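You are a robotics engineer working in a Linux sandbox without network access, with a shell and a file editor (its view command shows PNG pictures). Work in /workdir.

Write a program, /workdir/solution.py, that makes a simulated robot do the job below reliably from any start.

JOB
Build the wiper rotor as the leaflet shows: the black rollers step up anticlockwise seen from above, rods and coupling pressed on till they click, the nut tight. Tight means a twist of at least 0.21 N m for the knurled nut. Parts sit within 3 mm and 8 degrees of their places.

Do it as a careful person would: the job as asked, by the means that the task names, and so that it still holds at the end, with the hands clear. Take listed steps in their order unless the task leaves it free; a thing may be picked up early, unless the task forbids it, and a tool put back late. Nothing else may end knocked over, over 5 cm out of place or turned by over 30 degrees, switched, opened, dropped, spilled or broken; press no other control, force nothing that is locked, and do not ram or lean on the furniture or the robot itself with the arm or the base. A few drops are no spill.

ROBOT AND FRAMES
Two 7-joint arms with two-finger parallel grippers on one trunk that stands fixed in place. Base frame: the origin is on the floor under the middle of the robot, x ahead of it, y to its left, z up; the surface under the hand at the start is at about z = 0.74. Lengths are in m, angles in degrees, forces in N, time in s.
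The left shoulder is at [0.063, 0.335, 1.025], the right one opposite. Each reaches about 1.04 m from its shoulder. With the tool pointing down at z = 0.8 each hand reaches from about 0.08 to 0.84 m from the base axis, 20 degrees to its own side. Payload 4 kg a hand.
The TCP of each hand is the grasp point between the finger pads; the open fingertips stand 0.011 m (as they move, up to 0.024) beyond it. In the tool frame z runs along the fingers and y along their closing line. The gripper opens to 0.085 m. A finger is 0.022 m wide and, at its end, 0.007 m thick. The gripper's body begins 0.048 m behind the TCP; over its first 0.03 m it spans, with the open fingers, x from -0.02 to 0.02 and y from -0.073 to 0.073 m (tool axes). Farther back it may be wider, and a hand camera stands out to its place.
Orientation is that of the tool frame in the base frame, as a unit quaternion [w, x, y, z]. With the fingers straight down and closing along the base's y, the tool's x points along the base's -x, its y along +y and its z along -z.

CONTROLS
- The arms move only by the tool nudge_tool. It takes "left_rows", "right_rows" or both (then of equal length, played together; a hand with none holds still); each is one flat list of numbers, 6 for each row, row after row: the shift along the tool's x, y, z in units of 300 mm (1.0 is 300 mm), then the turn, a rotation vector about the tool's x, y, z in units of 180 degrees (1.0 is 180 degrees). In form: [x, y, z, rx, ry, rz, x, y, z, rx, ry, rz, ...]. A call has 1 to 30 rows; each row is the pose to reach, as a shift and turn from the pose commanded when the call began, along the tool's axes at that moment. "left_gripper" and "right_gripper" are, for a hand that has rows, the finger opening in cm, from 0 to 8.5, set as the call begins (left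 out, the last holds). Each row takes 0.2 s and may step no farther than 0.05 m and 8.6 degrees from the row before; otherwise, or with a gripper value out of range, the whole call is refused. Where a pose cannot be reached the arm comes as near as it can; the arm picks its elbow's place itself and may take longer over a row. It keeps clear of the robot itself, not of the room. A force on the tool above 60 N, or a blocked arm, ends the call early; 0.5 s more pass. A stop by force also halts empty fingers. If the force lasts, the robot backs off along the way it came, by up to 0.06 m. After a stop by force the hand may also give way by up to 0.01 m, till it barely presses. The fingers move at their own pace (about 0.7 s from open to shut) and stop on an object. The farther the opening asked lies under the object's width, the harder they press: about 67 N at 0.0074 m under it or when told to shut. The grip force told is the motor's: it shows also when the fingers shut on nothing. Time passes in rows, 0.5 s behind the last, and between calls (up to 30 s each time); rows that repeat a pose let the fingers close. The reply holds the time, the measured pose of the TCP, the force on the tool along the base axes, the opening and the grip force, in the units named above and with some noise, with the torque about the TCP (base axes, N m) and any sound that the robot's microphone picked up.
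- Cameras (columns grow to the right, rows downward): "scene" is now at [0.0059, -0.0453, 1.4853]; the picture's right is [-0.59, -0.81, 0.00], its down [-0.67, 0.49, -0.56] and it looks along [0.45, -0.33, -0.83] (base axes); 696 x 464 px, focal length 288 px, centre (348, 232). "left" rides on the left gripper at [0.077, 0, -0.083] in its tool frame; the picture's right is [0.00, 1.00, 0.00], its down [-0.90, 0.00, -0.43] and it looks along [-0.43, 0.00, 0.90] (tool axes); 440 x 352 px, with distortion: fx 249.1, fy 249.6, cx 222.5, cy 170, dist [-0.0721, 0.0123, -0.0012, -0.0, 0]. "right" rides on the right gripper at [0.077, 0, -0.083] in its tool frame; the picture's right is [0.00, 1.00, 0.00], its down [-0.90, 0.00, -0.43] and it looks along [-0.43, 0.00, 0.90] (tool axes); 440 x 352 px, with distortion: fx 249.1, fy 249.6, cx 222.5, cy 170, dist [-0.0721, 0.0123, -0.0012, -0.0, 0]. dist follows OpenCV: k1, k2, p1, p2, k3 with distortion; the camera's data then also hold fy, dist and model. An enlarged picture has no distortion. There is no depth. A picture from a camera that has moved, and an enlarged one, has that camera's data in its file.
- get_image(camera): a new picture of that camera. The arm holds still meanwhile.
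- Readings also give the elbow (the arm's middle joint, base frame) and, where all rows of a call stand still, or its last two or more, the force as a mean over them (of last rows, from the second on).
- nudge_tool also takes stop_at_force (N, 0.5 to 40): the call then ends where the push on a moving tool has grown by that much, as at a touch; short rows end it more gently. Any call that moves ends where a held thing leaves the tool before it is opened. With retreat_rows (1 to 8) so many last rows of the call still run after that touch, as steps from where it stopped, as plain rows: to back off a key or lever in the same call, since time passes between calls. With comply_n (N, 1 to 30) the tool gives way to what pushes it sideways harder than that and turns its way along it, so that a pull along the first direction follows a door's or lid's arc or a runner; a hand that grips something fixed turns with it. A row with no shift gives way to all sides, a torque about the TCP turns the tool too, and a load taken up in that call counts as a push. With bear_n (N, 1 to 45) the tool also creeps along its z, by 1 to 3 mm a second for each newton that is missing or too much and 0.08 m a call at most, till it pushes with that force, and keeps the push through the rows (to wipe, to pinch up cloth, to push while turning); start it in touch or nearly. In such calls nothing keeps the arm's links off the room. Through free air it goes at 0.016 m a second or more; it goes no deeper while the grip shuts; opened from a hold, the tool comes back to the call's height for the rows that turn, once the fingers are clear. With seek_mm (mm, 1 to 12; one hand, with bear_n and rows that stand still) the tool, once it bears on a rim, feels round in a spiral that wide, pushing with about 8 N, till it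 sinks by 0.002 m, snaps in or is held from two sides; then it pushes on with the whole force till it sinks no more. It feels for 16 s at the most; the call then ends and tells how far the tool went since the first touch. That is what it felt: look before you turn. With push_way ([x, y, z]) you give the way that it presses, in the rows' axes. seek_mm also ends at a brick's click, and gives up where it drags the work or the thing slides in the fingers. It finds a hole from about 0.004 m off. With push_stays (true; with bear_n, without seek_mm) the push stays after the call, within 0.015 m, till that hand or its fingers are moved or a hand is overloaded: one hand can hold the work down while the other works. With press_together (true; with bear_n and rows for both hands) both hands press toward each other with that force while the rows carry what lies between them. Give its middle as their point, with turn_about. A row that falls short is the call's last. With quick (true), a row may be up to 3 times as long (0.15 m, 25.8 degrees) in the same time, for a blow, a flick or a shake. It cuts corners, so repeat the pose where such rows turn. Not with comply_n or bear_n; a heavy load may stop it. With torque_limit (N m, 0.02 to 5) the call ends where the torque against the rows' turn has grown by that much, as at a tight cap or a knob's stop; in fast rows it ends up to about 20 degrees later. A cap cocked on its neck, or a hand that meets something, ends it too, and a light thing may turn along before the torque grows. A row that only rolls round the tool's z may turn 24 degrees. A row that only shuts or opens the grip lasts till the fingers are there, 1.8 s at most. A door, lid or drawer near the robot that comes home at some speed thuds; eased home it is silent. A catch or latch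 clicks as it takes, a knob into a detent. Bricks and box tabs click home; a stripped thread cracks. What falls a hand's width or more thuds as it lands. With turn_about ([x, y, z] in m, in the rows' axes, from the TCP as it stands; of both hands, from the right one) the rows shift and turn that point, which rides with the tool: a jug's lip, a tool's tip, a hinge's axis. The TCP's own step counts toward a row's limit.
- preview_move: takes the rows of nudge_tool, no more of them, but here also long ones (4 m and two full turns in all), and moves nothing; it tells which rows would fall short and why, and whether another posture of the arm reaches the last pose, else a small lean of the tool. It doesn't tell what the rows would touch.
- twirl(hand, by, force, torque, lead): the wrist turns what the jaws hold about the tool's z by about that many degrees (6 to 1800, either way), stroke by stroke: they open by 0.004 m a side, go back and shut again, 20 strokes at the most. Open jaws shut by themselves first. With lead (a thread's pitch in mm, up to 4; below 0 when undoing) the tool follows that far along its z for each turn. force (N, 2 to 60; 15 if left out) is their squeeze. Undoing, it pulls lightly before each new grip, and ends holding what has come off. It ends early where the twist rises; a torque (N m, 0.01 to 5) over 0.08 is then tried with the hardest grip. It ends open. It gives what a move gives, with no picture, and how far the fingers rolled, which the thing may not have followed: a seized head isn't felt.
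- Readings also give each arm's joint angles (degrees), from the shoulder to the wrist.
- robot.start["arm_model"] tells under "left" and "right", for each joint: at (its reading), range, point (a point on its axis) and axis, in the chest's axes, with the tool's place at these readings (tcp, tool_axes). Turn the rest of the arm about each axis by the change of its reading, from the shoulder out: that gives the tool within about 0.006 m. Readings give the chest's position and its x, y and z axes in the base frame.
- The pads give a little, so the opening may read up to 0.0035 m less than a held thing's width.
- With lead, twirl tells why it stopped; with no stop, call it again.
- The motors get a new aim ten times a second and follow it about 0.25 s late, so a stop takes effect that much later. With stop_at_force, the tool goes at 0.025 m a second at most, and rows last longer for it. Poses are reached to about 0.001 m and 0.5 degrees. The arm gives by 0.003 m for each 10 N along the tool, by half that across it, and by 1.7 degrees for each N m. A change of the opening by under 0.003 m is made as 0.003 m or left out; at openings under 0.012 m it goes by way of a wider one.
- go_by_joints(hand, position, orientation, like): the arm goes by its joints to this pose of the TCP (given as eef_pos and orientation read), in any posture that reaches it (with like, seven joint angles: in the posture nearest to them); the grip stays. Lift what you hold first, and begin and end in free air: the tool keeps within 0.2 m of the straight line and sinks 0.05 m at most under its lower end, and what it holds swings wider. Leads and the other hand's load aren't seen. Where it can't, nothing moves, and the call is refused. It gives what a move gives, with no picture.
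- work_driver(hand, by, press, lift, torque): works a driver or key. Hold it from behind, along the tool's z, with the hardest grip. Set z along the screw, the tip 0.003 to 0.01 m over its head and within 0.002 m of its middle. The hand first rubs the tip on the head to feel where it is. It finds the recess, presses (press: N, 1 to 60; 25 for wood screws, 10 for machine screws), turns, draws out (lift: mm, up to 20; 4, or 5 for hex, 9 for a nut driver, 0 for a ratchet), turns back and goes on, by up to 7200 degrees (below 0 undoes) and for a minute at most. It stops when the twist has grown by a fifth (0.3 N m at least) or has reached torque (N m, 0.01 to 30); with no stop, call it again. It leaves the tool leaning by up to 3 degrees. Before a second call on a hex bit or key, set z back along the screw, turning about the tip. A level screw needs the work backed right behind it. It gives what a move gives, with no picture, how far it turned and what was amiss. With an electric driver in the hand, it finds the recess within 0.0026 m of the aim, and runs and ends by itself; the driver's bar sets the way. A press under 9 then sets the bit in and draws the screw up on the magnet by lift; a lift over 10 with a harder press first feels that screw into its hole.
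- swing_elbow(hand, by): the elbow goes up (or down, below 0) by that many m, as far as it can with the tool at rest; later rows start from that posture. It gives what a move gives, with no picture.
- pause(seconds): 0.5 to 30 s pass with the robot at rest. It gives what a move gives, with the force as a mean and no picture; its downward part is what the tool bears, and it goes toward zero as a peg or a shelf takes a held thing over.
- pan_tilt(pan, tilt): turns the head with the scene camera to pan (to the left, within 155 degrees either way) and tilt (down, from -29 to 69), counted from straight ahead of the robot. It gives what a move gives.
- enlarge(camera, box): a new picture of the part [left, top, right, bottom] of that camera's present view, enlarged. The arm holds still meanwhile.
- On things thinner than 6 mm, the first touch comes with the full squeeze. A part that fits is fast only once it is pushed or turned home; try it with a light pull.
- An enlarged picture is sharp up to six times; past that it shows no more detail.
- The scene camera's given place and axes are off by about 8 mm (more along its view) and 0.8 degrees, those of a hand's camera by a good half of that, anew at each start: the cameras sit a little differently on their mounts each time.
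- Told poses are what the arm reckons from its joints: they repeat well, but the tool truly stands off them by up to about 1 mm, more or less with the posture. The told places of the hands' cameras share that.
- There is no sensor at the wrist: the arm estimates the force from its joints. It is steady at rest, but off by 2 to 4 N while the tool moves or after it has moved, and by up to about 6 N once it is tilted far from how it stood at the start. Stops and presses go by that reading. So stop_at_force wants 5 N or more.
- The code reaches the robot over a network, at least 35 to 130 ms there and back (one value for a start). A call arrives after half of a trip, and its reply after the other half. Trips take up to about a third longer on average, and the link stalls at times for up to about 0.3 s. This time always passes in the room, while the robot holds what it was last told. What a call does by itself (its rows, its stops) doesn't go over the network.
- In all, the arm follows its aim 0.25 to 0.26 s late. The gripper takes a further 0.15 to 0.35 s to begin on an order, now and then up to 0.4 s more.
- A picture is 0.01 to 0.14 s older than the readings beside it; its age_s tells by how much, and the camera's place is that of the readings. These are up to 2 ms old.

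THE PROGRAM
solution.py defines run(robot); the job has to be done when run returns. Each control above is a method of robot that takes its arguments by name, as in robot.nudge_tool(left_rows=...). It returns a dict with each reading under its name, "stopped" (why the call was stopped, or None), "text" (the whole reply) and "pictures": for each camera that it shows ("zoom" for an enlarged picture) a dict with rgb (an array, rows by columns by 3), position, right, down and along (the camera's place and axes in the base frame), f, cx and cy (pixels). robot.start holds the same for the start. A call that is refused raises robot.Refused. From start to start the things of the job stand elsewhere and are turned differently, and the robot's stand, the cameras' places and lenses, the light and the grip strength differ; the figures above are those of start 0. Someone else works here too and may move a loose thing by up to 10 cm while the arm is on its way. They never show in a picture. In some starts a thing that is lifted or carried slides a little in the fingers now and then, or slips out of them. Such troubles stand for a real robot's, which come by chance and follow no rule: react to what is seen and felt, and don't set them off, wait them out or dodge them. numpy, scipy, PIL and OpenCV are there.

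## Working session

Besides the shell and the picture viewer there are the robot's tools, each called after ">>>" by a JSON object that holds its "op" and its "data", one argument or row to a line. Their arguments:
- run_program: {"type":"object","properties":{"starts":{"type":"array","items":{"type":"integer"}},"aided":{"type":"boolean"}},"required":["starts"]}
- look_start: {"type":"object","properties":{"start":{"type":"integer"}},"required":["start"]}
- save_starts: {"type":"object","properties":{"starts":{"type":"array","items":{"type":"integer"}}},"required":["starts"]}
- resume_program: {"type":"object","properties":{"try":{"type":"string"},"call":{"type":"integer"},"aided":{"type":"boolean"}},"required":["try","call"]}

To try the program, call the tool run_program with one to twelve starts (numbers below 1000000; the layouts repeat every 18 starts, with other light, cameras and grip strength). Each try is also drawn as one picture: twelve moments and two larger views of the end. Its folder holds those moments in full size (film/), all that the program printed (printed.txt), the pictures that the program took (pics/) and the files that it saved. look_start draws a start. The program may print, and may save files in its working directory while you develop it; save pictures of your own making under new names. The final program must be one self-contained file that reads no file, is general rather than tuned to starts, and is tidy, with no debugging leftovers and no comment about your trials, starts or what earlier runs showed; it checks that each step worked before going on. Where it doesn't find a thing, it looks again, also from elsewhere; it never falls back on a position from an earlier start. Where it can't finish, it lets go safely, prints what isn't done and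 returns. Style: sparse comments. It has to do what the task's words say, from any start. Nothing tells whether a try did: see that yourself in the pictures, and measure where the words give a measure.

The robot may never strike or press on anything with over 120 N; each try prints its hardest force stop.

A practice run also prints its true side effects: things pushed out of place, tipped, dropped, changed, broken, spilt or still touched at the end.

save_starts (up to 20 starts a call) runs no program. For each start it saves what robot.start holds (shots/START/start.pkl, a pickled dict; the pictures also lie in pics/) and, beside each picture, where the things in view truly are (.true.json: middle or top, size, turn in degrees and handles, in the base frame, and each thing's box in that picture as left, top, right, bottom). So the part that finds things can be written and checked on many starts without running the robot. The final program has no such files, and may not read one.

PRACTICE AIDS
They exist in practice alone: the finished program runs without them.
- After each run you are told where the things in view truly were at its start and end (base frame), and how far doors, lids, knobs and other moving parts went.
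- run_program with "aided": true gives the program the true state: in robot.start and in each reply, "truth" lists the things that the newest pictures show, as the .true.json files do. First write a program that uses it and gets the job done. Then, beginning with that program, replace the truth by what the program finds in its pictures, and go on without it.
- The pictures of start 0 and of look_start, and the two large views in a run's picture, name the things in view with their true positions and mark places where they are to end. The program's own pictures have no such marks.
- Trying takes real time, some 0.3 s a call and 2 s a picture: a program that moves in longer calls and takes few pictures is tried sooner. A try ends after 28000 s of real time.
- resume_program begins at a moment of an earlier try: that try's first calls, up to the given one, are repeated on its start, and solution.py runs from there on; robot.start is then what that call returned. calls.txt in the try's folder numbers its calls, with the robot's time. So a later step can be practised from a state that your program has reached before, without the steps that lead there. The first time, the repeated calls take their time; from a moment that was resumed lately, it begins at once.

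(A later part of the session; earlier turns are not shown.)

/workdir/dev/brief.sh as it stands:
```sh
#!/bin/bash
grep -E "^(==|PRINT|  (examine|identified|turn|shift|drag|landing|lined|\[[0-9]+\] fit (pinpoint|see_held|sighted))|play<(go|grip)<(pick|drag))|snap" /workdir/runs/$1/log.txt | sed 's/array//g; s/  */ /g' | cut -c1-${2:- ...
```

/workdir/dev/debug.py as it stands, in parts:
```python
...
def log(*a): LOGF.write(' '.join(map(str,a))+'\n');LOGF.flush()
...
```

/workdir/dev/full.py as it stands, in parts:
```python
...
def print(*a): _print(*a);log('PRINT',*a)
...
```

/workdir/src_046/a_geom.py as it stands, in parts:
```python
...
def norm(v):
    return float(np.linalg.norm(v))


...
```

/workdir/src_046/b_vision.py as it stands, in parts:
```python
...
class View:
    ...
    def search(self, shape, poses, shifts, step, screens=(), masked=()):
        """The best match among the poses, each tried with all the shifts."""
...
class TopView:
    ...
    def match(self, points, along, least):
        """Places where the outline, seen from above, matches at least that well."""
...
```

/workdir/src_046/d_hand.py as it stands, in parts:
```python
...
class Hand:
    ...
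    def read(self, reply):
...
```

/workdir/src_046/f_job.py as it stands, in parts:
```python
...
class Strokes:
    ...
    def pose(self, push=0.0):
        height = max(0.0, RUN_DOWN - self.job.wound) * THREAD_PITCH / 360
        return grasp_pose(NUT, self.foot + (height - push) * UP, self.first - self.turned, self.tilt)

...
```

View /tmp/m1.png

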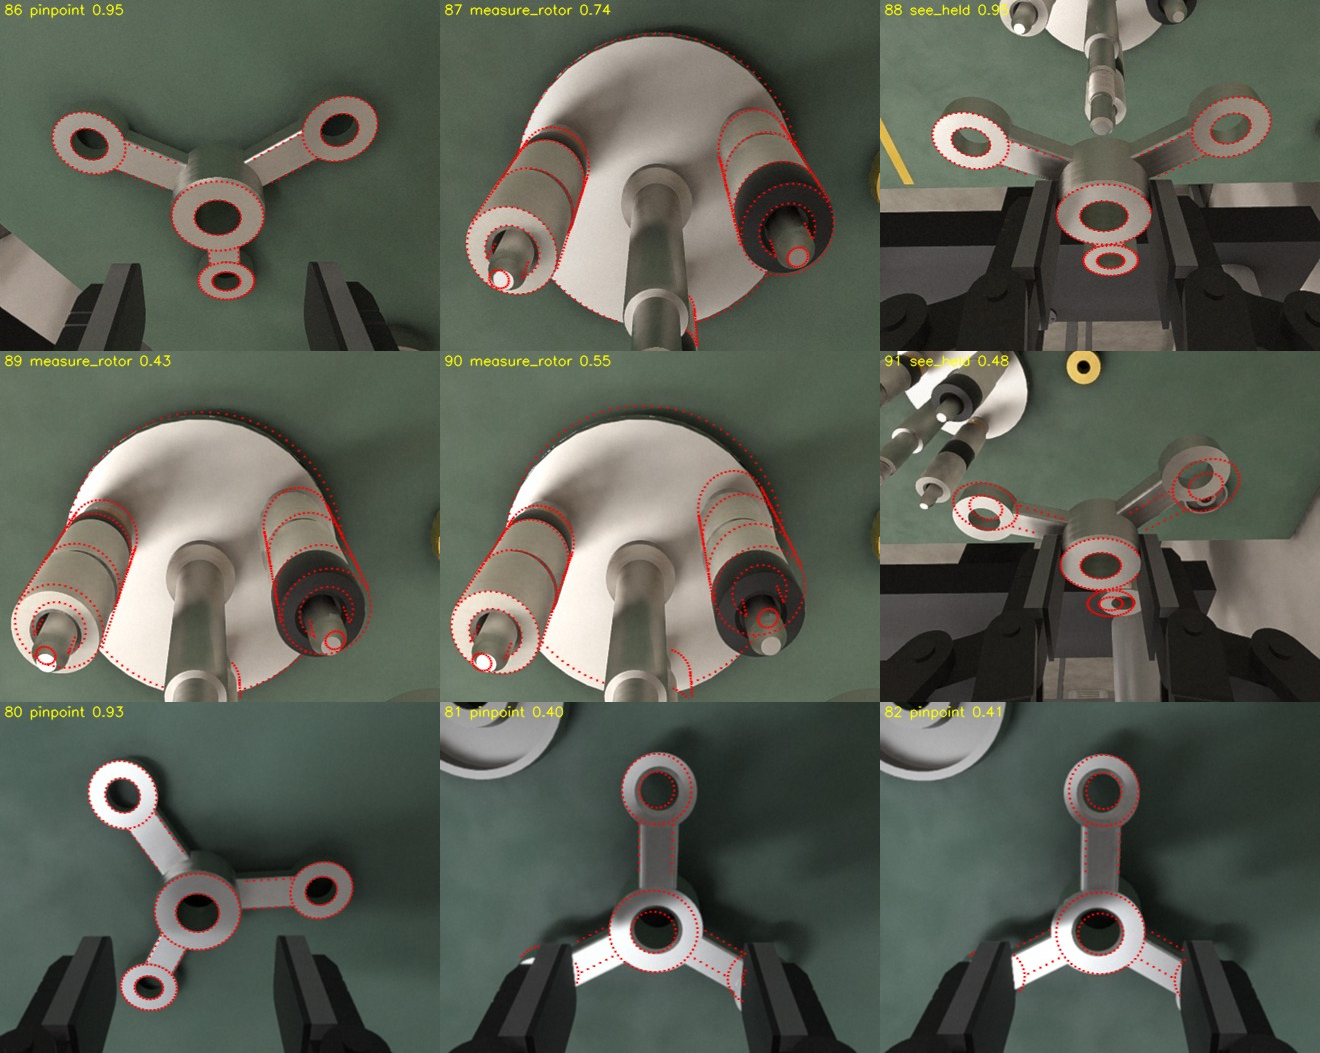

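```bash
cd /workdir; grep -E "measure_rotor|^==|PRINT|stock" runs/046_start161/log.txt | cut -c1-130 | head -64
```

```text
== calibrating the camera cpu 9
  [0] fit measure_rotor [ 532.7 -139.9  750.2] y 62.9 d [ 0.2 -0.5  1.2] [-0. -0. -0.] sup 0.98
  [1] fit measure_rotor [ 536.  -144.1  749.2] y 62.8 d [ 0.8 -1.2  1.5] [-0.  -0.  -0.1] sup 0.88
  [2] fit measure_rotor [ 531.5 -143.1  750. ] y 62.9 d [0.5 0.4 1. ] [-0. -0.  0.] sup 0.97
  [3] fit measure_rotor [ 536.  -138.5  749.5] y 62.8 d [-0.5 -0.9 -0.8] [-0.  -0.  -0.1] sup 0.90
  [4] fit measure_rotor [ 535.1 -142.2  749.8] y 62.8 d [ 0.8 -0.2  0.9] [-0.  -0.  -0.1] sup 0.97
  stock True trim [ 0.3 -3.5 10.1 -0.2 -0.2 -0.4] guide(727,-230,1.0) guide(728,-290,1.0) guide(729,-350,1.0) distr(383,-394,1.0) 
== guide rod A cpu 24
  [6] fit measure_rotor [ 534.2 -141.3  739.9] y 63.2 d [ 0.2 -0.3 -0. ] [ 0.   0.  -0.1] sup 0.96
== guide rod B cpu 25
  [10] fit measure_rotor [ 533.5 -140.2  739.4] y 63.3 d [ 0.3 -0.  -0.5] [ 0.  -0.   0.1] sup 0.89
== guide rod C cpu 28
  [14] fit measure_rotor [ 533.6 -140.9  739.4] y 63.5 d [0.1 0.  0. ] [-0.  -0.   0.2] sup 0.85
== thrust ring on rod A cpu 29
  [18] fit measure_rotor [ 535.  -141.1  739.4] y 63.8 d [-0.3  0.  -0. ] [ 0.  -0.   0.3] sup 0.81
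== thrust ring on rod B cpu 33
PRINT thrust ring on rod B: the move was cut short
  stock True trim [ 0.3 -3.5 10.1 -0.2 -0.2 -0.4] distr(383,-391,1.0) top s(371,-262,1.0) knurl(542,-247,1.0) thrus(671,4,1.0) thr
  stock True trim [ 0.3 -3.5 10.1 -0.2 -0.2 -0.4] distr(380,-392,1.0) top s(371,-262,1.0) knurl(540,-245,1.0) coupl(612,-309,1.0) 
  [26] fit measure_rotor [ 534.1 -140.2  739.7] y 63.9 d [ 0.  -0.3 -0.3] [ 0. -0.  0.] sup 0.87
== thrust ring on rod C cpu 125
  [30] fit measure_rotor [ 533.8 -141.8  739.9] y 63.9 d [ 0.2 -0.4  0.2] [ 0.  0. -0.] sup 0.86
== black roller in layer 1 of rod A cpu 128
  [34] fit measure_rotor [ 533.5 -141.6  740.4] y 63.4 d [0.  0.3 0.4] [ 0.   0.  -0.5] sup 0.76
== white roller in layer 1 of rod B cpu 132
  [38] fit measure_rotor [ 534.1 -140.3  740.2] y 64.0 d [-0.3 -0.  -0.2] [ 0.  -0.   0.7] sup 0.76
== white roller in layer 1 of rod C cpu 135
PRINT white roller in layer 1 of rod C: the move was cut short
  stock False trim [ 0.3 -3.5 10.1 -0.2 -0.2 -0.4] distr(383,-392,1.0) top s(371,-259,1.0) knurl(542,-245,1.0) white(429,2,1.0) wh
  stock False trim [ 0.3 -3.5 10.1 -0.2 -0.2 -0.4] distr(380,-392,1.0) top s(371,-259,1.0) knurl(539,-245,1.0) coupl(612,-308,1.0)
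  [46] fit measure_rotor [ 533.  -141.7  740.6] y 64.2 d [-0.1  0.1  0.6] [ 0.   0.  -0.1] sup 0.79
  [48] fit measure_rotor [ 533.  -141.7  740. ] y 64.1 d [ 0.  -0.  -0.5] [ 0.   0.  -0.1] sup 0.79
== white roller in layer 2 of rod A cpu 242
  [52] fit measure_rotor [ 535.2 -141.3  741.1] y 64.9 d [0.3 0.3 1.1] [-0.  -0.   0.8] sup 0.81
== black roller in layer 2 of rod B cpu 244
  [56] fit measure_rotor [ 534.4 -140.8  741.1] y 63.8 d [ 0.1 -0.8 -0. ] [ 0.  -0.  -1.1] sup 0.74
== white roller in layer 2 of rod C cpu 246
  stock False trim [ 0.3 -3.5 10.1 -0.2 -0.2 -0.4] distr(383,-394,1.0) top s(371,-262,1.0) knurl(542,-245,1.0) white(426,113,1.0) 
  stock False trim [ 0.3 -3.5 10.1 -0.2 -0.2 -0.4] distr(381,-392,1.0) top s(371,-262,1.0) knurl(539,-244,1.0) coupl(611,-308,1.0)
PRINT white roller in layer 2 of rod C: the white roller is not where it was
  [67] fit measure_rotor [ 533.7 -141.5  739.9] y 63.8 d [-0.4 -0.  -0.1] [-0.   0.  -0.2] sup 0.75
== white roller in layer 3 of rod A cpu 356
  [71] fit measure_rotor [ 535.1 -141.3  740.2] y 63.8 d [0.1 0.3 0.3] [ 0.  -0.  -0.1] sup 0.78
== white roller in layer 3 of rod B cpu 357
  [78] fit measure_rotor [ 534.1 -140.3  740.7] y 64.0 d [0.  0.3 0.5] [ 0.  -0.   0.2] sup 0.67
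== black roller in layer 3 of rod C cpu 369
  [83] fit measure_rotor [ 534.3 -141.5  740.6] y 63.2 d [ 0.5 -0.  -0.1] [-0.  -0.  -0.8] sup 0.72
== top spider cpu 370
  [87] fit measure_rotor [ 535.4 -140.7  741.5] y 64.0 d [ 0.1 -0.3  1. ] [ 0.  -0.   0.7] sup 0.74
PRINT top spider: the top spider did not go on
  [89] fit measure_rotor [ 528.2 -133.5  741.5] y 63.5 d [ 0.4  1.  -0. ] [ 0.  -0.  -0.4] sup 0.43
  [90] fit measure_rotor [ 530.3 -133.8  741. ] y 69.5 d [ 0.4  0.4 -0.5] [ 0.   0.  -0.4] sup 0.55
  [95] fit measure_rotor [ 530.3 -133.7  741.3] y 69.5 d [ 0.2 -0.   0.3] [ 0.  0. -0.] sup 0.53
PRINT top spider: the top spider did not go on
  [96] fit measure_rotor [ 529.9 -133.5  741.2] y 68.9 d [ 0.   0.5 -0.1] [ 0.   0.  -0.6] sup 0.53
  [101] fit measure_rotor [ 529.5 -133.2  741.5] y 68.1 d [0.2 0.5 0.3] [ 0.   0.  -0.8] sup 0.56
PRINT top spider: the top spider did not go on
  [102] fit measure_rotor [ 522.7 -126.8  741.4] y 68.0 d [-0.1  0.4 -0.1] [ 0. -0. -0.] sup 0.21
  [103] fit measure_rotor [ 523.7 -126.8  741.3] y 47.8 d [-0.1  0.2 -0.2] [ 0.  -0.  -0.2] sup 0.23
PRINT top spider: the rotor is not where it was
  [104] fit measure_rotor [ 522.7 -120.2  740.7] y 63.5 d [ 0.1 -0.   0.7] [ 0.  -0.   0.3] sup 0.74
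  [113] fit measure_rotor [ 522.7 -120.4  740.7] y 63.5 d [-0.1 -0.1  0. ] [ 0. -0.  0.] sup 0.76
PRINT top spider: the top spider did not go on
  [114] fit measure_rotor [ 518.4 -127.7  740. ] y 64.2 d [-0.9 -0.2 -0.7] [0.  0.  0.7] sup 0.32
```

```bash
cd /workdir; for d in runs/03[578]_* runs/046_*; do [ -f $d/log.txt ] && { echo -n "$(basename $d) "; sed -n '/== top spider/,/== distributor/p' $d/log.txt | grep -E "measure_rotor|  gap|bear<insert" | head -6 | sed -E 's/.*measure_rotor \[[^]]*\] y [-0-9.]+ d (\[[^]]*\]) \[ *-?0\. +-?0\. +([-0-9.]+) *\] sup ([0-9.]+)/R \1 \2 s\3/; s/play<bear.*/SEEK/' | tr '\n' ' ' | sed 's/  */ /g'; echo; }; done
```

```text
035_start112 R [-0.1 0.1 0. ] -0.1 s0.81 gap 72.2 gap 1.5 gap 1.5 gap 1.5 
035_start113 R [-0.3 -0. -0.2] -0.4 s0.81 gap 72.4 gap 1.1 gap 1.1 gap 1.1 
035_start114 R [-0.1 0.1 0.2] -0.1 s0.79 gap 73.6 gap 0.3 gap 0.3 gap 0.3 
035_start115 R [0.5 0.3 1.1] 0.2 s0.77 gap 72.8 gap 0.8 gap 0.8 gap 0.8 
035_start116 R [-0. 0. 0.7] 0.1 s0.69 gap 73.0 gap 0.1 gap 0.1 gap 0.1 
035_start117 R [ 0.3 0.1 -0.2] -0.1 s0.73 gap 73.4 gap 1.4 gap 1.4 gap 1.4 
035_start118 R [-0.2 -0.1 -0.5] -0.4 s0.75 gap 72.5 gap 0.1 gap 0.1 gap 0.1 
035_start119 R [-0.4 -0.1 -0.2] -0.3 s0.75 gap 72.9 gap 0.7 gap 0.7 gap 0.7 
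035_start120 R [ 0.5 -0. 0.6] 0.3 s0.73 gap 73.0 gap -0.2 gap -0.2 gap -0.2 
035_start121 R [ 0.3 -0.1 -0. ] -0.5 s0.73 gap 72.7 gap 0.5 gap 0.5 gap 0.5 
035_start122 
035_start123 R [-0.2 -0.2 0.4] 0.2 s0.77 gap 72.7 gap -0.1 gap -0.1 gap -0.1 
037_start124 R [ 0.1 -0.1 0. ] -0.3 s0.78 gap 73.4 gap 1.1 gap 1.1 gap 1.1 
037_start125 R [-0.2 -0.2 0.8] 0.2 s0.69 gap 72.8 gap 0.2 gap 0.2 gap 0.2 
037_start126 R [-0.1 0.1 -0.5] 0.2 s0.81 gap 72.7 gap 1.4 gap 1.4 gap 1.4 
037_start127 R [-0.5 0.2 -0.3] -1.1 s0.77 gap 72.6 gap 1.8 gap 1.8 gap 1.8 
037_start128 R [-0.1 0.1 0. ] 0.1 s0.79 gap 73.3 gap -0.6 gap -0.6 gap -0.6 
037_start129 R [0. 0.2 1.7] -0.2 s0.78 gap 72.7 gap -0.2 gap -0.2 gap -0.2 
037_start130 R [0.2 0.1 1.2] -0.3 s0.77 gap 72.4 gap -0.1 gap -0.1 gap -0.1 
037_start131 R [0.1 0.1 1.1] -0.4 s0.75 gap 72.4 gap -0.3 gap -0.3 gap -0.3 
037_start132 R [ 0. -0.3 0.7] -0. s0.70 gap 73.6 gap 1.2 gap 1.2 gap 1.2 
037_start133 R [-0.1 -0. 0.2] -0.1 s0.76 gap 73.1 gap 1.2 gap 1.2 gap 1.2 
037_start134 R [ 0.2 0.3 -0.3] 0. s0.78 gap 73.6 gap 0.3 gap 0.3 gap 0.3 
037_start135 R [-0.2 -0.4 1.1] -0.4 s0.75 gap 72.4 gap 0.2 gap 0.2 gap 0.2 
038_start136 R [ 0.2 -0.1 -0.1] -0.3 s0.74 gap 72.9 gap -0.1 gap -0.1 gap -0.1 
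038_start137 R [-0.3 -0.3 0.1] -0.3 s0.79 gap 72.8 gap -0.0 gap -0.0 gap -0.0 
038_start138 R [0.5 0.5 1.3] 1. s0.68 gap 72.7 gap -1.9 gap -1.9 gap -1.9 
038_start139 R [0.6 0. 0.9] 0. s0.77 gap 72.7 gap 0.5 gap 0.5 gap 0.5 
038_start140 R [0.7 0.1 0.6] -0.4 s0.75 gap 73.4 gap 0.4 gap 0.4 gap 0.4 
038_start141 R [-0.1 -0.1 0.6] -0. s0.82 gap 73.4 gap 0.7 gap 0.7 gap 0.7 
038_start142 R [-0.3 -0.1 0.2] 0. s0.73 gap 71.1 gap -0.4 gap -0.4 gap -0.4 
038_start143 R [-0.1 0.1 -0. ] -0.2 s0.76 gap 73.9 gap 0.6 gap 0.6 gap 0.6 
038_start144 R [0. 0.3 0.6] -0.3 s0.79 gap 72.7 gap -0.3 gap -0.3 gap -0.3 
038_start145 R [-0.4 -0. 0.4] 0.4 s0.80 gap 72.5 gap 0.4 gap 0.4 gap 0.4 
038_start146 R [0.5 0.3 0.8] -0. s0.68 gap 72.9 gap 0.3 gap 0.3 gap 0.3 
038_start147 R [ 0.6 -0.3 0.9] -0. s0.71 R [ 0.3 0.1 -0. ] 0. s0.72 gap 73.2 gap 1.3 gap 1.3 gap 1.3 
046_start122 R [0.2 0. 0.2] 0.4 s0.77 gap 73.1 gap 1.4 gap 1.4 gap 1.4 
046_start153 R [0.4 0.2 0.8] 0. s0.69 gap 72.5 gap 0.2 gap 0.2 gap 0.2 
046_start154 
046_start159 R [-0.3 -0.3 0.3] 0.2 s0.79 gap 72.8 gap 0.5 gap 0.5 gap 0.5 
046_start160 
046_start161 R [ 0.1 -0.3 1. ] 0.7 s0.74 gap 72.3 gap 14.8 gap 14.8 SEEK gap 14.3 
046_start162 R [ 0.3 -0.2 0.8] -0.7 s0.72 gap 73.3 gap -0.4 gap -0.4 gap -0.4 
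046_start163 R [-0.1 -0. -1. ] 0.3 s0.66 gap 72.6 gap 0.5 gap 0.5 gap 0.5 
```

```bash
cd /workdir; cat > dev/t31.py <<'EOF'
import glob,re,numpy as np,pickle,sys
from scipy.spatial.transform import Rotation
rows=[]
for d in sorted(glob.glob('runs/03[578]_*')+glob.glob('runs/046_*')):
    try: L=open(d+'/log.txt').read().split('\n'); J=np.load(d+'/joints.npy')
    except Exception as e: continue
    k=-1; on=False; yaw=None; out=None
    for l in L:
        m=re.match(r'(\w+)<(\S+)<(\S+) t=',l)
        if m and not (l.startswith('__init__') and k>=0): k+=1
        if l.startswith('== '): on='top spider' in l
        if not on: continue
        if 'fit pinpoint' in l: yaw=float(re.search(r'\] y (\S+)',l).group(1))
        if l.startswith('play<grip<pick') and out is None:
            p=np.array(re.search(r'\[([^]]*)\]',l).group(1).split(),float)
            i=np.argmin(np.linalg.norm(J[:,:3]-p,axis=1))
            R=J[i,3:12].reshape(3,3)
            out=[d[5:],(np.degrees(np.arctan2(R[1,1],R[0,1]))-yaw)%30,(np.degrees(np.arctan2(R[1,1],R[0,1]))-yaw)%120,[],[]]
        if out and m and ' g 0' not in l: out[3].append(float(re.search(r' w (\S+)',l).group(1)))
        if out and 'see_held' in l: out[4].append(re.search(r'\] \[([^]]*)\] sup (\S+)',l).group(1).split()[2]+'/'+re.search(r'sup (\S+)',l).group(1))
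    if out: rows.append(out)
for r in sorted(rows,key=lambda r:r[1]): print(r[0],'%.1f %.1f'%(r[1],r[2]),r[3][:1],r[3][4:9],r[4][:3])
EOF
python dev/t31.py
```

```text
035_start115 0.4 60.4 [30.1] [30.1, 30.1, 30.1, 30.1] ['0.1/0.90']
038_start147 1.8 91.8 [30.0] [29.6, 29.6, 29.6] ['-4.7/0.90', '0./0.90']
038_start146 1.9 91.9 [30.1] [30.1, 30.1, 30.1, 30.1] ['-0.1/0.95']
037_start128 1.9 91.9 [30.1] [30.1, 30.1, 30.1, 30.1] ['-0.1/0.92']
037_start129 2.3 92.3 [30.0] [30.0, 30.0] ['0.3/0.97']
037_start130 2.5 92.5 [30.1] [30.1, 30.1, 30.1, 30.1, 30.1] ['-0.1/0.97']
038_start140 3.4 93.4 [30.1] [30.1, 30.1, 30.1, 30.1, 30.1] ['-0.1/0.94']
046_start122 3.9 93.9 [30.0] [30.0, 30.0, 30.0, 30.0, 30.0] ['0./0.97']
046_start162 4.1 64.1 [30.1] [30.1, 30.1, 30.1, 30.1] ['-0.2/0.93']
037_start126 4.6 64.6 [30.0] [30.0, 30.0, 30.0, 30.0] ['0.1/0.95']
038_start144 4.7 64.7 [29.9] [29.9, 29.9, 29.9, 29.9] ['-0./0.93']
035_start117 8.0 38.0 [29.6] [29.6, 29.6, 29.6, 29.6] ['-0.1/0.94']
037_start127 8.2 38.2 [29.7] [29.7, 29.7, 29.7, 29.7, 29.7] ['-0.2/0.92']
037_start132 8.5 8.5 [29.7] [29.7, 29.2, 29.2, 29.2] ['-2.8/0.95']
035_start114 8.6 8.6 [29.4] [29.4, 29.4, 29.4, 29.4] ['-0.3/0.91']
038_start138 9.0 99.0 [29.6] [29.6, 29.6, 29.6, 29.6] ['-0.1/0.91']
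035_start112 9.1 39.1 [29.6] [29.6, 29.6, 29.6, 29.6] ['0.1/0.95']
035_start120 9.7 99.7 [29.5] [29.5, 29.5, 29.5, 29.5] ['-0.3/0.95']
035_start119 11.3 41.3 [29.3] [29.3, 29.3, 29.3, 29.3, 29.3] ['-2.4/0.95']
038_start137 11.5 41.5 [29.2] [29.2, 29.2, 29.2] ['-0.2/0.96']
038_start142 17.3 77.3 [29.3] [29.3, 29.3, 29.3, 29.3] ['0.2/0.96']
037_start124 17.5 77.5 [29.1] [29.1, 29.1, 29.1, 29.1] ['0.3/0.96']
035_start122 23.9 23.9 [0.0] [0.0, 0.0, 0.0, 0.0, 0.0] []
035_start123 24.5 54.5 [29.5] [29.5, 29.5, 29.5, 29.5] ['0./0.92']
046_start159 25.0 55.0 [29.6] [29.6, 29.6, 29.6, 29.6] ['0.2/0.97']
037_start134 25.7 25.7 [30.0] [30.0, 30.0, 30.0, 30.0, 30.0] ['0.1/0.87']
046_start161 25.7 85.7 [30.0] [30.0, 30.0, 30.0, 29.7, 29.1] ['-0.3/0.95', '2.8/0.48', '2.6/0.46']
038_start141 25.7 55.7 [30.0] [30.0, 30.0, 30.0, 30.0] ['0.1/0.95']
035_start116 26.1 86.1 [30.0] [30.0, 30.0, 30.0, 30.0] ['0./0.93']
037_start125 26.2 86.2 [30.0] [30.0, 30.0, 30.0, 30.0, 30.0] ['-0./0.95']
035_start118 26.6 116.6 [29.9] [29.9, 29.9, 29.9, 29.9] ['-0.2/0.94']
038_start139 26.7 116.7 [29.9] [29.9, 29.9, 29.9, 29.9] ['0./0.95']
038_start143 26.7 86.7 [30.0] [30.0, 30.0, 30.0, 30.0, 30.0] ['0./0.95']
035_start121 26.8 116.8 [30.0] [30.0, 30.0, 30.0, 30.0] ['0.2/0.92']
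046_start154 26.9 116.9 [30.1] [30.1, 0.0] []
046_start153 27.1 87.1 [30.0] [30.0, 30.0, 30.0, 30.0, 30.0] ['-0.3/0.94']
038_start136 27.3 117.3 [30.1] [30.1, 30.1, 30.1, 30.1] ['-0./0.92']
037_start135 27.6 87.6 [29.9] [29.9, 29.9, 29.9, 29.9, 29.9] ['0.1/0.91']
046_start163 27.9 27.9 [30.1] [30.1, 30.1, 30.1, 30.1, 30.1] ['-0.1/0.93']
038_start145 28.4 28.4 [30.0] [30.0, 30.0, 30.0, 30.0, 30.0] ['-0./0.94']
037_start131 29.4 89.4 [30.1] [30.1, 30.1, 30.1, 30.1] ['-0.1/0.94']
037_start133 29.4 89.4 [29.9] [29.9, 29.9, 29.9, 29.9] ['-0.2/0.88']
035_start113 29.9 119.9 [30.0] [30.0, 30.0, 30.0, 30.0] ['0.2/0.95']
```

```bash
cd /workdir
sed -n '/== black roller in layer 1/,/== white roller in layer 1 of rod B/p' runs/046_start160/log.txt | cut -c1-160 | head -24; cat dev/slips2.py; python dev/slips2.py 2>&1 | tail -70
```

```text
== black roller in layer 1 of rod A cpu 133
  grasp [ 469.5 -118.4  740. ] [np.float64(2.690407043908343) <<run_path>.Pose object at 0x7f19dfb6f890>]
play<go<travel t=360.7 [ 639.  -104.3  919.7] F [ 0.2  0.5 -0.1] w 40.5 g 0 
jump<travel<pick t=362.2 [ 615.5 -107.3  972.6] F [ 0.7 -0.7 -1.2] w 40.5 g 0  [ 22  43   0  57   0  80 -28]
jump<travel<pick t=363.9 [ 570.2 -111.   971.2] F [ 1.2 -0.5  0.2] w 40.5 g 0  [ 23  35   0  71   1  71 -10]
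jump<travel<pick t=366.3 [ 502.4 -117.5  891.2] F [ 1.5 -1.2  1.3] w 40.5 g 0  [24 31 -1 96 -2 49 21]
jump<travel<pick t=368.1 [ 468.1 -120.6  813.3] F [-0.2 -0.3  0.9] w 40.5 g 0  [ 24  35  -1 107  -5  33  39]
  [33] fit pinpoint [ 469.4 -119.   740.1] y -0.0 d [-0.1  0.1  0.1] [-0.  0. -0.] sup 0.98
play<go<pick t=369.4 [ 468.7 -121.2  788.4] F [-0.6 -0.3  1.1] w 40.5 g 0 
play<go<pick t=370.8 [ 468.3 -120.8  767.4] F [-0.6 -0.3  1.1] w 40.5 g 0 
play<grip<pick t=372.2 [ 468.2 -120.8  767.5] F [-0.7 -0.1  1.4] w 25.5 g 33 
play<go<lift t=373.3 [ 468.4 -120.9  792.6] F [ 0.2 -1.4 -0.5] w 25.5 g 33 
play<go<travel t=374.8 [ 467.3 -120.9  820.2] F [ 0.1 -0.2 -1.2] w 25.5 g 33 
jump<travel<carry t=380.8 [ 468.4 -120.5  820.4] F [ 0.8  0.1 -0.2] w 25.5 g 33  [ 31  35   1 106   9  36 -64]
play<go<travel t=382.6 [ 469.1 -121.8  970.8] F [ 0.3 -0.9 -0.5] w 25.5 g 33 
jump<travel<carry t=384.1 [518.8 -90.5 974.9] F [ 0.   0.8 -0.7] w 0.0 g 23 hand): the held thing left the tool; the commanded pose is n heard: thud [ 31  29   
PRINT black roller in layer 1 of rod A: the move was cut short
play<grip<trace_loss t=385.7 [517.9 -91.7 975.4] F [ 0.6 -0.8 -0.8] w 36.1 g 0 
play<go<travel t=387.3 [517.9 -91.6 975.4] F [ 0.6 -0.8 -0.7] w 85.1 g 0  heard: thud
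jump<travel<survey t=389.6 [ 319.9 -169.8 1119.6] F [ 0.7 -0.7  0.8] w 85.1 g 0  [ 30  -6  -6  99   4  80 -36]
jump<travel<survey t=391.6 [ 470.8 -169.8 1119.9] F [-0.4 -1.5 -0.2] w 85.1 g 0  [ 23  12   0  80   3  81 -24]
jump<travel<survey t=394.1 [ 620.2 -170.9 1120. ] F [-0.2 -0.9  0.5] w 85.1 g 0  [ 18  34   2  47   2  92 -16]
  stock False trim [ 0.4 -5.5 -6.5  0.1  0.1  0.2] distr(536,-274,1.0) knurl(521,-426,1.0) coupl(466,9,1.0) white(591,20,1.0) white(468,-209,1.0) white(397,-126
jump<travel<survey t=415.3 [ 599.6   30.  1119.8] F [ 0.7 -0.8  1.2] w 85.1 g 0  [ 36  47   2  21   3 103 -34]
import glob,re,sys,numpy as np
for f in sorted(glob.glob('/workdir/runs/0*/log.txt')):
    if f[14:17] not in('021','025','035','037','038') and f[14:17]<'044': continue
    L=open(f).read().split('\n');name='';prev=None
    for i,l in enumerate(L):
        if l.startswith('=='): name=l[3:].split(' cpu')[0]
        m=re.match(r'(\S+) t=([\d.]+) \[([^\]]*)\] F \[[^\]]*\] w ([\d.]+) g (\d+)',l)
        if not m: continue
        t=float(m[2]);p=np.array(m[3].split(),float)
        if 'left the tool' in l:
            end=None
            for k in L[i:i+200]:
                if k.startswith('=='): break
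                g=re.search(r'examine (\S+ \S+) .*-> \((\d+), array\(\[([^\]]*)\]',k)
                if g and g[1].split()[0] in name: end=(int(g[2]),np.array(g[3].replace(',',' ').split(),float));break
            print(f[14:26],name[:12].ljust(12),m[1][:18].ljust(18),'z %3.0f'%(p[2]-740),'dxy %3.0f dz %4.0f dt %.1f'%(np.linalg.norm((p-prev[1])[:2]),p[2]-prev[1][2],t-prev[0]),
                  end and 'rest %3d went %3.0f'%(end[0],np.linalg.norm((end[1]-p)[:2])))
        prev=(t,p)
021_start1/l thrust ring  play<go<travel     z  85 dxy   0 dz   32 dt 1.4 rest   0 went   6
021_start1/l white roller jump<travel<carry  z 229 dxy   0 dz    0 dt 0.6 rest  90 went  35
021_start1/l coupling     jump<travel<carry  z  82 dxy  55 dz   -5 dt 3.4 rest   0 went  22
021_start13/ thrust ring  jump<travel<carry  z 237 dxy  96 dz    7 dt 1.7 None
021_start13/ thrust ring  play<go<travel     z 166 dxy   1 dz   84 dt 1.3 rest   0 went  51
021_start17/ guide rod C  play<go<lift       z 172 dxy   0 dz   46 dt 1.4 None
021_start20/ white roller jump<travel<carry  z  87 dxy   1 dz    0 dt 2.1 rest  90 went  33
021_start25/ guide rod A  jump<travel<carry  z 231 dxy  83 dz    0 dt 2.0 rest  90 went 118
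021_start25/ guide rod A  play<go<lift       z 173 dxy   0 dz   46 dt 1.2 rest  90 went 226
021_start5/l thrust ring  play<go<travel     z  75 dxy   1 dz   24 dt 1.3 rest   0 went  30
021_start5/l white roller play<go<travel     z 167 dxy   0 dz   79 dt 1.3 rest   0 went  15
021_start5/l knurled nut  play<go<travel     z  93 dxy   0 dz   36 dt 1.5 rest   0 went  33
025_start1/l white roller jump<travel<carry  z  96 dxy  11 dz   -0 dt 5.9 rest  90 went 145
025_start13/ thrust ring  play<go<insert     z 143 dxy   0 dz  -24 dt 2.0 None
025_start20/ guide rod B  play<go<lift       z 171 dxy   1 dz   45 dt 1.3 None
025_start20/ distributor  play<go<travel     z 112 dxy   0 dz   66 dt 1.3 rest   0 went  10
025_start20/ knurled nut  play<go<lift       z  53 dxy   0 dz   25 dt 1.3 rest   0 went   4
025_start24/ thrust ring  play<go<travel     z 232 dxy   1 dz  181 dt 2.3 rest   0 went  96
025_start24/ white roller play<go<lift       z  64 dxy   1 dz   24 dt 1.3 rest   0 went  14
025_start25/ thrust ring  play<go<travel     z 126 dxy   0 dz   75 dt 1.6 rest   0 went  17
025_start25/ thrust ring  jump<travel<carry  z 230 dxy 126 dz    0 dt 1.5 None
025_start27/ white roller play<go<travel     z  92 dxy   1 dz   27 dt 1.3 rest  90 went  26
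035_start112 guide rod B  jump<travel<carry  z 230 dxy 197 dz    2 dt 3.4 rest  90 went  75
035_start112 guide rod C  play<go<travel     z 162 dxy   0 dz   90 dt 8.4 rest  90 went  44
035_start114 white roller play<go<travel     z  67 dxy   0 dz    4 dt 0.7 rest   0 went   8
035_start117 distributor  play<go<travel     z 236 dxy   1 dz  164 dt 2.1 rest 180 went 171
035_start120 guide rod C  play<go<lift       z 172 dxy   0 dz   45 dt 1.3 None
035_start120 black roller jump<travel<carry  z 234 dxy 132 dz    4 dt 1.9 rest   0 went  20
035_start120 knurled nut  play<go<travel     z 224 dxy   1 dz  146 dt 1.8 rest 180 went  87
035_start121 guide rod B  play<go<lift       z 172 dxy   0 dz   45 dt 1.2 None
035_start121 guide rod B  play<go<lift       z 172 dxy   1 dz   44 dt 1.3 None
035_start121 knurled nut  jump<travel<carry  z  78 dxy 120 dz   -1 dt 1.6 rest 180 went  91
035_start122 top spider   play<grip<pick     z  42 dxy   3 dz    6 dt 1.6 None
035_start122 top spider   play<grip<pick     z  42 dxy   2 dz    6 dt 1.9 None
037_start124 white roller play<go<travel     z  96 dxy   0 dz   43 dt 5.6 rest  90 went  69
037_start125 black roller play<go<travel     z 226 dxy   0 dz  147 dt 1.7 rest   0 went  98
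037_start128 guide rod B  play<go<lift       z 173 dxy   1 dz   46 dt 1.4 None
037_start128 white roller jump<travel<carry  z  87 dxy  36 dz   -0 dt 1.6 rest   0 went   9
037_start129 thrust ring  jump<travel<carry  z 238 dxy 114 dz    8 dt 1.9 rest   0 went  26
037_start134 thrust ring  play<go<travel     z  78 dxy   0 dz   27 dt 1.4 rest   0 went  13
037_start134 top spider   play<go<travel     z  93 dxy   1 dz   35 dt 1.4 None
037_start134 distributor  play<go<travel     z  50 dxy   0 dz    2 dt 0.7 rest   0 went   2
038_start138 black roller jump<travel<carry  z  77 dxy  20 dz    0 dt 4.5 rest   0 went   6
038_start143 guide rod B  play<go<lift       z 172 dxy   0 dz   45 dt 1.3 None
038_start144 guide rod B  play<go<lift       z 172 dxy   1 dz   45 dt 1.1 None
038_start146 black roller jump<travel<carry  z 234 dxy  58 dz    4 dt 1.5 rest  90 went  10
038_start147 white roller play<go<travel     z 230 dxy   1 dz  143 dt 1.8 rest  90 went 159
046_start153 knurled nut  jump<travel<carry  z 170 dxy  55 dz   83 dt 1.4 rest   0 went  13
046_start154 black roller play<go<travel     z  77 dxy   1 dz   26 dt 1.7 rest   0 went  10
046_start154 top spider   jump<travel<carry  z 249 dxy  49 dz    3 dt 1.3 None
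046_start160 thrust ring  jump<travel<carry  z  74 dxy   5 dz   -0 dt 2.8 rest   0 went  21
046_start160 black roller jump<travel<carry  z 235 dxy  59 dz    4 dt 1.5 rest  90 went 291
046_start160 white roller jump<travel<carry  z  88 dxy   1 dz    0 dt 3.4 rest   0 went  64
046_start160 black roller play<go<lift       z  60 dxy   1 dz   26 dt 1.2 rest  90 went 320
046_start161 thrust ring  play<go<travel     z 224 dxy   0 dz  150 dt 1.6 rest   0 went  63
046_start161 white roller jump<travel<carry  z  89 dxy   1 dz    1 dt 3.9 rest  90 went  38
046_start162 thrust ring  play<go<travel     z  74 dxy   0 dz   23 dt 1.6 rest   0 went   5
046_start162 white roller jump<travel<carry  z  90 dxy 105 dz   -2 dt 6.9 rest   0 went  11
```

```bash
cd /workdir; dev/brief.sh 046_start160 190 | sed -n '/== black roller in layer 1/,$p' | grep -vE "lined|play<|fit (pinpoint|see_held|sighted)" | head -70; grep -nE "^  round" runs/046_start160/log.txt | cut -c1-420 | head -6
```

```text
== black roller in layer 1 of rod A cpu 133
PRINT black roller in layer 1 of rod A: the move was cut short
 identified 0.71 askew True
 examine black roller 90 [ 328. -285.5 752.9] 1.00 views 76 79 -> (90, ([ 327.8, -310.2, 780.3]), 180, 86)
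== white roller in layer 1 of rod B cpu 262
== white roller in layer 1 of rod C cpu 264
== white roller in layer 2 of rod A cpu 267
== black roller in layer 2 of rod B cpu 269
== white roller in layer 2 of rod C cpu 271
== white roller in layer 3 of rod A cpu 273
PRINT white roller in layer 3 of rod A: the move was cut short
 examine black roller 90 [531.1 246.9 753. ] 1.00 views 122 125 -> None
 examine black roller 90 [ 325.8 -433.9 753. ] 0.84 views 125 128 -> None
 examine black roller 90 [ 327.5 -373.6 753. ] 0.84 views 128 131 -> None
 examine black roller 90 [324.9 -49. 753. ] 0.78 views 131 134 -> None
 examine black roller 90 [ 328. -292.2 752.9] 0.73 views 134 137 -> None
 identified 0.73 askew False
 examine black roller 0 [ 774.2 -330.5 758. ] 0.26 views 137 140 -> (90, ([ 791.4, -309.9, 752.8]), 0, 90)
 identified 0.95 askew False
 examine white roller 90 [ 418.5 -254.5 752.9] 1.00 views 140 143 -> (0, ([ 421.4, -253. , 756.6]), -167, 0)
== white roller in layer 3 of rod B cpu 577
== black roller in layer 3 of rod C cpu 579
 examine black roller 90 [ 791.4 -309.9 752.8] 1.00 views 152 152 -> None
 examine black roller 90 [527.3 245.4 753. ] 1.00 views 170 173 -> None
 examine black roller 90 [ 327.9 -284.3 752.9] 0.94 views 173 176 -> None
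 examine black roller 90 [325. 63.2 753. ] 0.86 views 176 179 -> None
 examine black roller 90 [ 327.8 -370.9 753. ] 0.84 views 179 182 -> None
 examine black roller 90 [ 326.5 -201.2 753. ] 0.76 views 182 185 -> None
 examine black roller 0 [585.2 -78.1 758. ] 0.27 views 185 188 -> None
 identified 0.71 askew False
 examine black roller 0 [ 774. -332.1 758. ] 0.26 views 188 191 -> (90, ([ 792.2, -313.2, 753.3]), 0, 90)
 identified 0.78 askew False
 examine black roller 90 [ 792.2 -313.2 753.3] 1.00 views 191 194 -> (90, ([ 792. , -305.3, 753. ]), 0, 91)
 turn inf None
 shift black roller None
 shift top spider (([ 755.2, -404. , 773.7]), ([ 8.7, -0.9, -99.6]), ([-10.5, -99.5, 0. ]), 9.0)
PRINT black roller in layer 3 of rod C: the top spider has left the fingers
 examine black roller 90 [ 328.3 -276. 752.9] 1.00 views 213 216 -> None
 examine black roller 90 [524.8 248.2 753. ] 0.96 views 216 219 -> None
 examine black roller 90 [ 327.5 -369.8 753. ] 0.85 views 219 222 -> None
 examine black roller 90 [325.5 61.9 753. ] 0.82 views 222 225 -> None
 examine black roller 90 [ 327.3 -409.1 753. ] 0.68 views 225 228 -> None
 examine black roller 0 [585.3 -77.6 758. ] 0.27 views 228 231 -> None
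 examine black roller 0 [ 773.7 -330.7 758. ] 0.26 views 231 234 -> None
 identified 0.71 askew False
 examine black roller 0 [ 643.7 -124.3 758. ] 0.26 views 234 237 -> (90, ([ 638.7, -105.2, 753. ]), 27, 90)
 examine black roller 90 [ 638.7 -105.2 753. ] 1.00 views 237 237 -> None
 examine black roller 90 [527.4 245.7 753. ] 1.00 views 255 258 -> None
 examine black roller 90 [ 328.1 -284.4 752.9] 1.00 views 258 261 -> None
 examine black roller 90 [ 317.5 -251.9 753.1] 0.89 views 261 264 -> None
 examine black roller 90 [ 327.5 -371.8 753. ] 0.86 views 264 267 -> None
 examine black roller 90 [324.8 64.3 753. ] 0.85 views 267 270 -> None
 examine black roller 90 [ 322.7 -304.2 753. ] 0.79 views 270 273 -> None
 identified 0.77 askew False
 examine black roller 0 [583.3 -77.7 758. ] 0.27 views 273 276 -> (90, ([572.8, -59.8, 753. ]), 44, 90)
 examine black roller 90 [572.8 -59.8 753. ] 1.00 views 276 276 -> None
PRINT black roller in layer 3 of rod C: no black roller is to be had
 examine black roller 90 [527.4 245.1 753. ] 1.00 views 294 297 -> None
 examine black roller 90 [ 328.4 -276.3 752.9] 0.94 views 297 300 -> None
 examine black roller 90 [ 327.6 -371.4 753. ] 0.92 views 300 303 -> None
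 examine black roller 90 [325.2 63.9 753. ] 0.86 views 303 306 -> None
 identified 0.74 askew True
 examine black roller 90 [ 326.5 -130.6 753. ] 0.70 views 306 309 -> (90, ([ 332.2, -154.6, 757.9]), 180, 68)
 examine black roller 90 [ 332.2 -154.6 757.9] 1.00 views 309 312 -> None
PRINT black roller in layer 3 of rod C: no black roller is to be had
 examine black roller 90 [ 328. -276.5 753. ] 1.00 views 330 333 -> None
 examine black roller 90 [ 327.6 -371.5 753. ] 0.91 views 333 336 -> None
 examine black roller 90 [527.2 245.7 753. ] 0.91 views 336 339 -> None
 examine black roller 90 [324.9 65.9 753. ] 0.80 views 339 342 -> None
 examine black roller 90 [ 326.8 -203.2 753. ] 0.72 views 342 345 -> None
192:  round distr0(534,-275,1.0) top s0(757,-403,1.0) knurl0(522,-426,1.0) coupl0(464,8,1.0) white0(645,52,1.0) white0(468,-208,1.0) white0(589,19,1.0) white0(399,-125,1.0) white0(621,-229,1.0) white0(747,-34,1.0) black0(475,-305,1.0) black0(454,-51,1.0) black0(469,-118,1.0) thrus0(436,81,1.0)
254:  round distr0(534,-275,1.0) top s0(758,-404,1.0) knurl0(522,-425,1.0) white0(645,53,1.0) coupl0(464,9,1.0) white0(399,-125,1.0) white0(589,19,1.0) white0(469,-209,1.0) white0(622,-230,1.0) white0(747,-35,1.0) black0(476,-305,1.0) black0(455,-51,1.0) black90(327,-310,1.0)
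476:  round top s0(756,-404,1.0) distr0(534,-274,1.0) knurl0(523,-426,1.0) coupl0(466,9,1.0) white0(399,-125,1.0) black90(791,-309,1.0) white0(421,-252,1.0)
582:  round top s0(756,-404,1.0) distr0(534,-275,1.0) knurl0(522,-426,1.0) coupl0(465,9,1.0) black90(792,-313,1.0)
657:  round distr0(534,-274,1.0) top s0(756,-404,1.0) knurl0(523,-426,1.0) coupl0(466,9,1.0) black90(638,-105,1.0)
705:  round distr0(534,-274,1.0) top s0(757,-404,1.0) knurl0(522,-425,1.0) coupl0(464,8,1.0) black90(572,-59,1.0)
```

```bash
cd /workdir; cat > dev/t32.py <<'EOF'
import glob,re,numpy as np,collections
S=collections.defaultdict(list)
for d in sorted(glob.glob('runs/03[578]_*')+glob.glob('runs/046_*')):
    L=open(d+'/log.txt').read().split('\n');name=''
    for i,l in enumerate(L):
        if l.startswith('=='): name=l[3:].split(' cpu')[0]
        if 'fit measure_rotor' in l and 'spin' not in L[i+1] and 'start161' not in d:
            s=float(l.split('sup ')[1].split()[0]); S[name].append(s)
            if s<.62: print(d[5:],name,l[:110],'|',L[i+1][:60])
for k,v in S.items(): print(k,len(v),np.percentile(v,[0,2,10,50]).round(2))
EOF
python dev/t32.py | tail -70; grep -c "to be had" runs/0*/printed.txt | grep -v ":0"
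```

```text
035_start117 calibrating the camera   [0] fit measure_rotor [ 596.  -117.2  725.3] y 74.8 d [-0.4  0.5  0.2] [-0.  -0.   0.6] sup 0.08 |   [1] fit measure_rotor [ 591.2 -104.9  744.7] y 47.9 d [ 0.
035_start117 calibrating the camera   [1] fit measure_rotor [ 591.2 -104.9  744.7] y 47.9 d [ 0.3 -0.2  1.7] [-0.  -0.  -0.4] sup 0.21 | PRINT calibrating the camera: the rotor is not where it was
035_start119 calibrating the camera   [0] fit measure_rotor [ 538.6 -209.2  750. ] y 70.5 d [ 0.   0.4 -2. ] [-0.   0.  -0.1] sup 0.09 |   [1] fit measure_rotor [ 539.9 -207.   744. ] y 101.3 d [ 0
035_start119 calibrating the camera   [1] fit measure_rotor [ 539.9 -207.   744. ] y 101.3 d [ 0.4  0.4 -2. ] [-0.   0.   0.8] sup 0.15 | PRINT calibrating the camera: the rotor is not where it was
037_start124 calibrating the camera   [0] fit measure_rotor [606.7 -78.1 752.2] y 113.1 d [0.1 0.  0.2] [ 0.   0.  -0.2] sup 0.06 |   [1] fit measure_rotor [594.4 -78.8 744.1] y 141.3 d [0.1 0
037_start124 calibrating the camera   [1] fit measure_rotor [594.4 -78.8 744.1] y 141.3 d [0.1 0.1 1.1] [-0. -0.  0.] sup 0.19 | PRINT calibrating the camera: the rotor is not where it was
037_start127 white roller in layer 3 of rod B   [58] fit measure_rotor [ 734.2 -136.4  739.8] y 100.7 d [ 0.1 -0.2  0.8] [-0.  -0.   0.2] sup 0.58 |   [59] fit see_held [ 700.5 -165.5  932.1] y -139.4 d [ 0.9 
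037_start131 white roller in layer 1 of rod B   [35] fit measure_rotor [ 476.  -137.6  739.9] y 61.9 d [-0.4 -0.3 -0.1] [-0.  -0.   0.4] sup 0.33 |   [36] fit measure_rotor [ 477.8 -136.1  740.5] y 59.0 d [ 0
037_start131 white roller in layer 1 of rod B   [36] fit measure_rotor [ 477.8 -136.1  740.5] y 59.0 d [ 0.3 -0.2  0.5] [-0.  -0.  -0.4] sup 0.35 | PRINT white roller in layer 1 of rod B: the rotor is not whe
037_start133 calibrating the camera   [0] fit measure_rotor [513.2 -52.9 717.1] y 0.3 d [-0.5  0.3 -2. ] [-0.   0.   0.6] sup 0.13 |   [1] fit measure_rotor [515.  -30.2 729.8] y -29.8 d [ 0.1 
037_start133 calibrating the camera   [1] fit measure_rotor [515.  -30.2 729.8] y -29.8 d [ 0.1 -0.8  7.8] [0.  0.  0.5] sup 0.26 | PRINT calibrating the camera: the rotor is not where it was
038_start138 black roller in layer 2 of rod B   [56] fit measure_rotor [ 550.9 -142.9  740.1] y -0.0 d [-0.2  0.   0.1] [-0.  -0.   0.5] sup 0.57 |   [57] fit see_held [ 528.7 -107.2  942.2] y 139.6 d [ 0.5 -
038_start138 white roller in layer 2 of rod C   [60] fit measure_rotor [ 549.1 -143.4  739.6] y 0.1 d [-0.2  0.4 -0.5] [0.  0.  0.1] sup 0.57 |   [61] fit see_held [ 528.4 -181.1  930.8] y -140.1 d [ 0.8 
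038_start138 white roller in layer 3 of rod B   [68] fit measure_rotor [ 550.6 -144.4  739.7] y 0.0 d [0.  0.3 0.2] [-0.  0. -0.] sup 0.58 |   [69] fit see_held [ 527.5 -106.9  930.1] y -55.2 d [ 0.7 -
038_start142 calibrating the camera   [0] fit measure_rotor [573.3 -83.1 759.9] y 113.7 d [ 1.4  0.4 -1. ] [-0.  -0.   0.3] sup 0.10 |   [1] fit measure_rotor [580.3 -97.4 752.9] y 85.0 d [-0.4 -
038_start142 calibrating the camera   [1] fit measure_rotor [580.3 -97.4 752.9] y 85.0 d [-0.4 -0.2  1. ] [-0.   0.  -0.4] sup 0.20 | PRINT calibrating the camera: the rotor is not where it was
calibrating the camera 235 [0.06 0.14 0.84 0.94]
guide rod A 45 [0.85 0.88 0.91 0.95]
guide rod B 43 [0.75 0.8  0.86 0.92]
guide rod C 47 [0.79 0.85 0.87 0.9 ]
thrust ring on rod A 43 [0.83 0.84 0.86 0.9 ]
thrust ring on rod B 43 [0.83 0.83 0.86 0.89]
thrust ring on rod C 43 [0.76 0.8  0.85 0.91]
black roller in layer 1 of rod A 43 [0.83 0.84 0.85 0.9 ]
white roller in layer 1 of rod B 45 [0.33 0.35 0.77 0.81]
white roller in layer 1 of rod C 43 [0.62 0.65 0.7  0.75]
white roller in layer 2 of rod A 43 [0.67 0.67 0.7  0.77]
black roller in layer 2 of rod B 43 [0.57 0.64 0.69 0.75]
white roller in layer 2 of rod C 43 [0.57 0.62 0.67 0.75]
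white roller in layer 3 of rod A 43 [0.64 0.66 0.68 0.76]
white roller in layer 3 of rod B 43 [0.58 0.58 0.67 0.75]
black roller in layer 3 of rod C 42 [0.62 0.66 0.69 0.74]
top spider 41 [0.66 0.68 0.69 0.76]
distributor dish 40 [0.7  0.7  0.71 0.75]
knurled nut 80 [0.67 0.7  0.72 0.78]
coupling 41 [0.67 0.68 0.71 0.77]
runs/017_start1/printed.txt:6
runs/017_start4/printed.txt:7
runs/018_start4/printed.txt:7
runs/018_start7/printed.txt:6
runs/018_start9/printed.txt:7
runs/020_start1/printed.txt:9
runs/020_start13/printed.txt:10
runs/020_start5/printed.txt:10
runs/021_start13/printed.txt:4
runs/021_start25/printed.txt:10
runs/025_start25/printed.txt:10
runs/026_start10/printed.txt:2
runs/026_start11/printed.txt:2
runs/026_start12/printed.txt:2
runs/026_start14/printed.txt:2
runs/026_start2/printed.txt:2
runs/026_start6/printed.txt:2
runs/026_start8/printed.txt:4
runs/026_start9/printed.txt:2
runs/028_start25/printed.txt:10
runs/034_start101/printed.txt:2
runs/034_start103/printed.txt:2
runs/034_start104/printed.txt:4
runs/034_start105/printed.txt:2
runs/034_start108/printed.txt:2
runs/034_start109/printed.txt:4
runs/034_start111/printed.txt:2
runs/037_start124/printed.txt:1
runs/040_start152/printed.txt:9
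runs/040_start154/printed.txt:8
runs/046_start160/printed.txt:9
```

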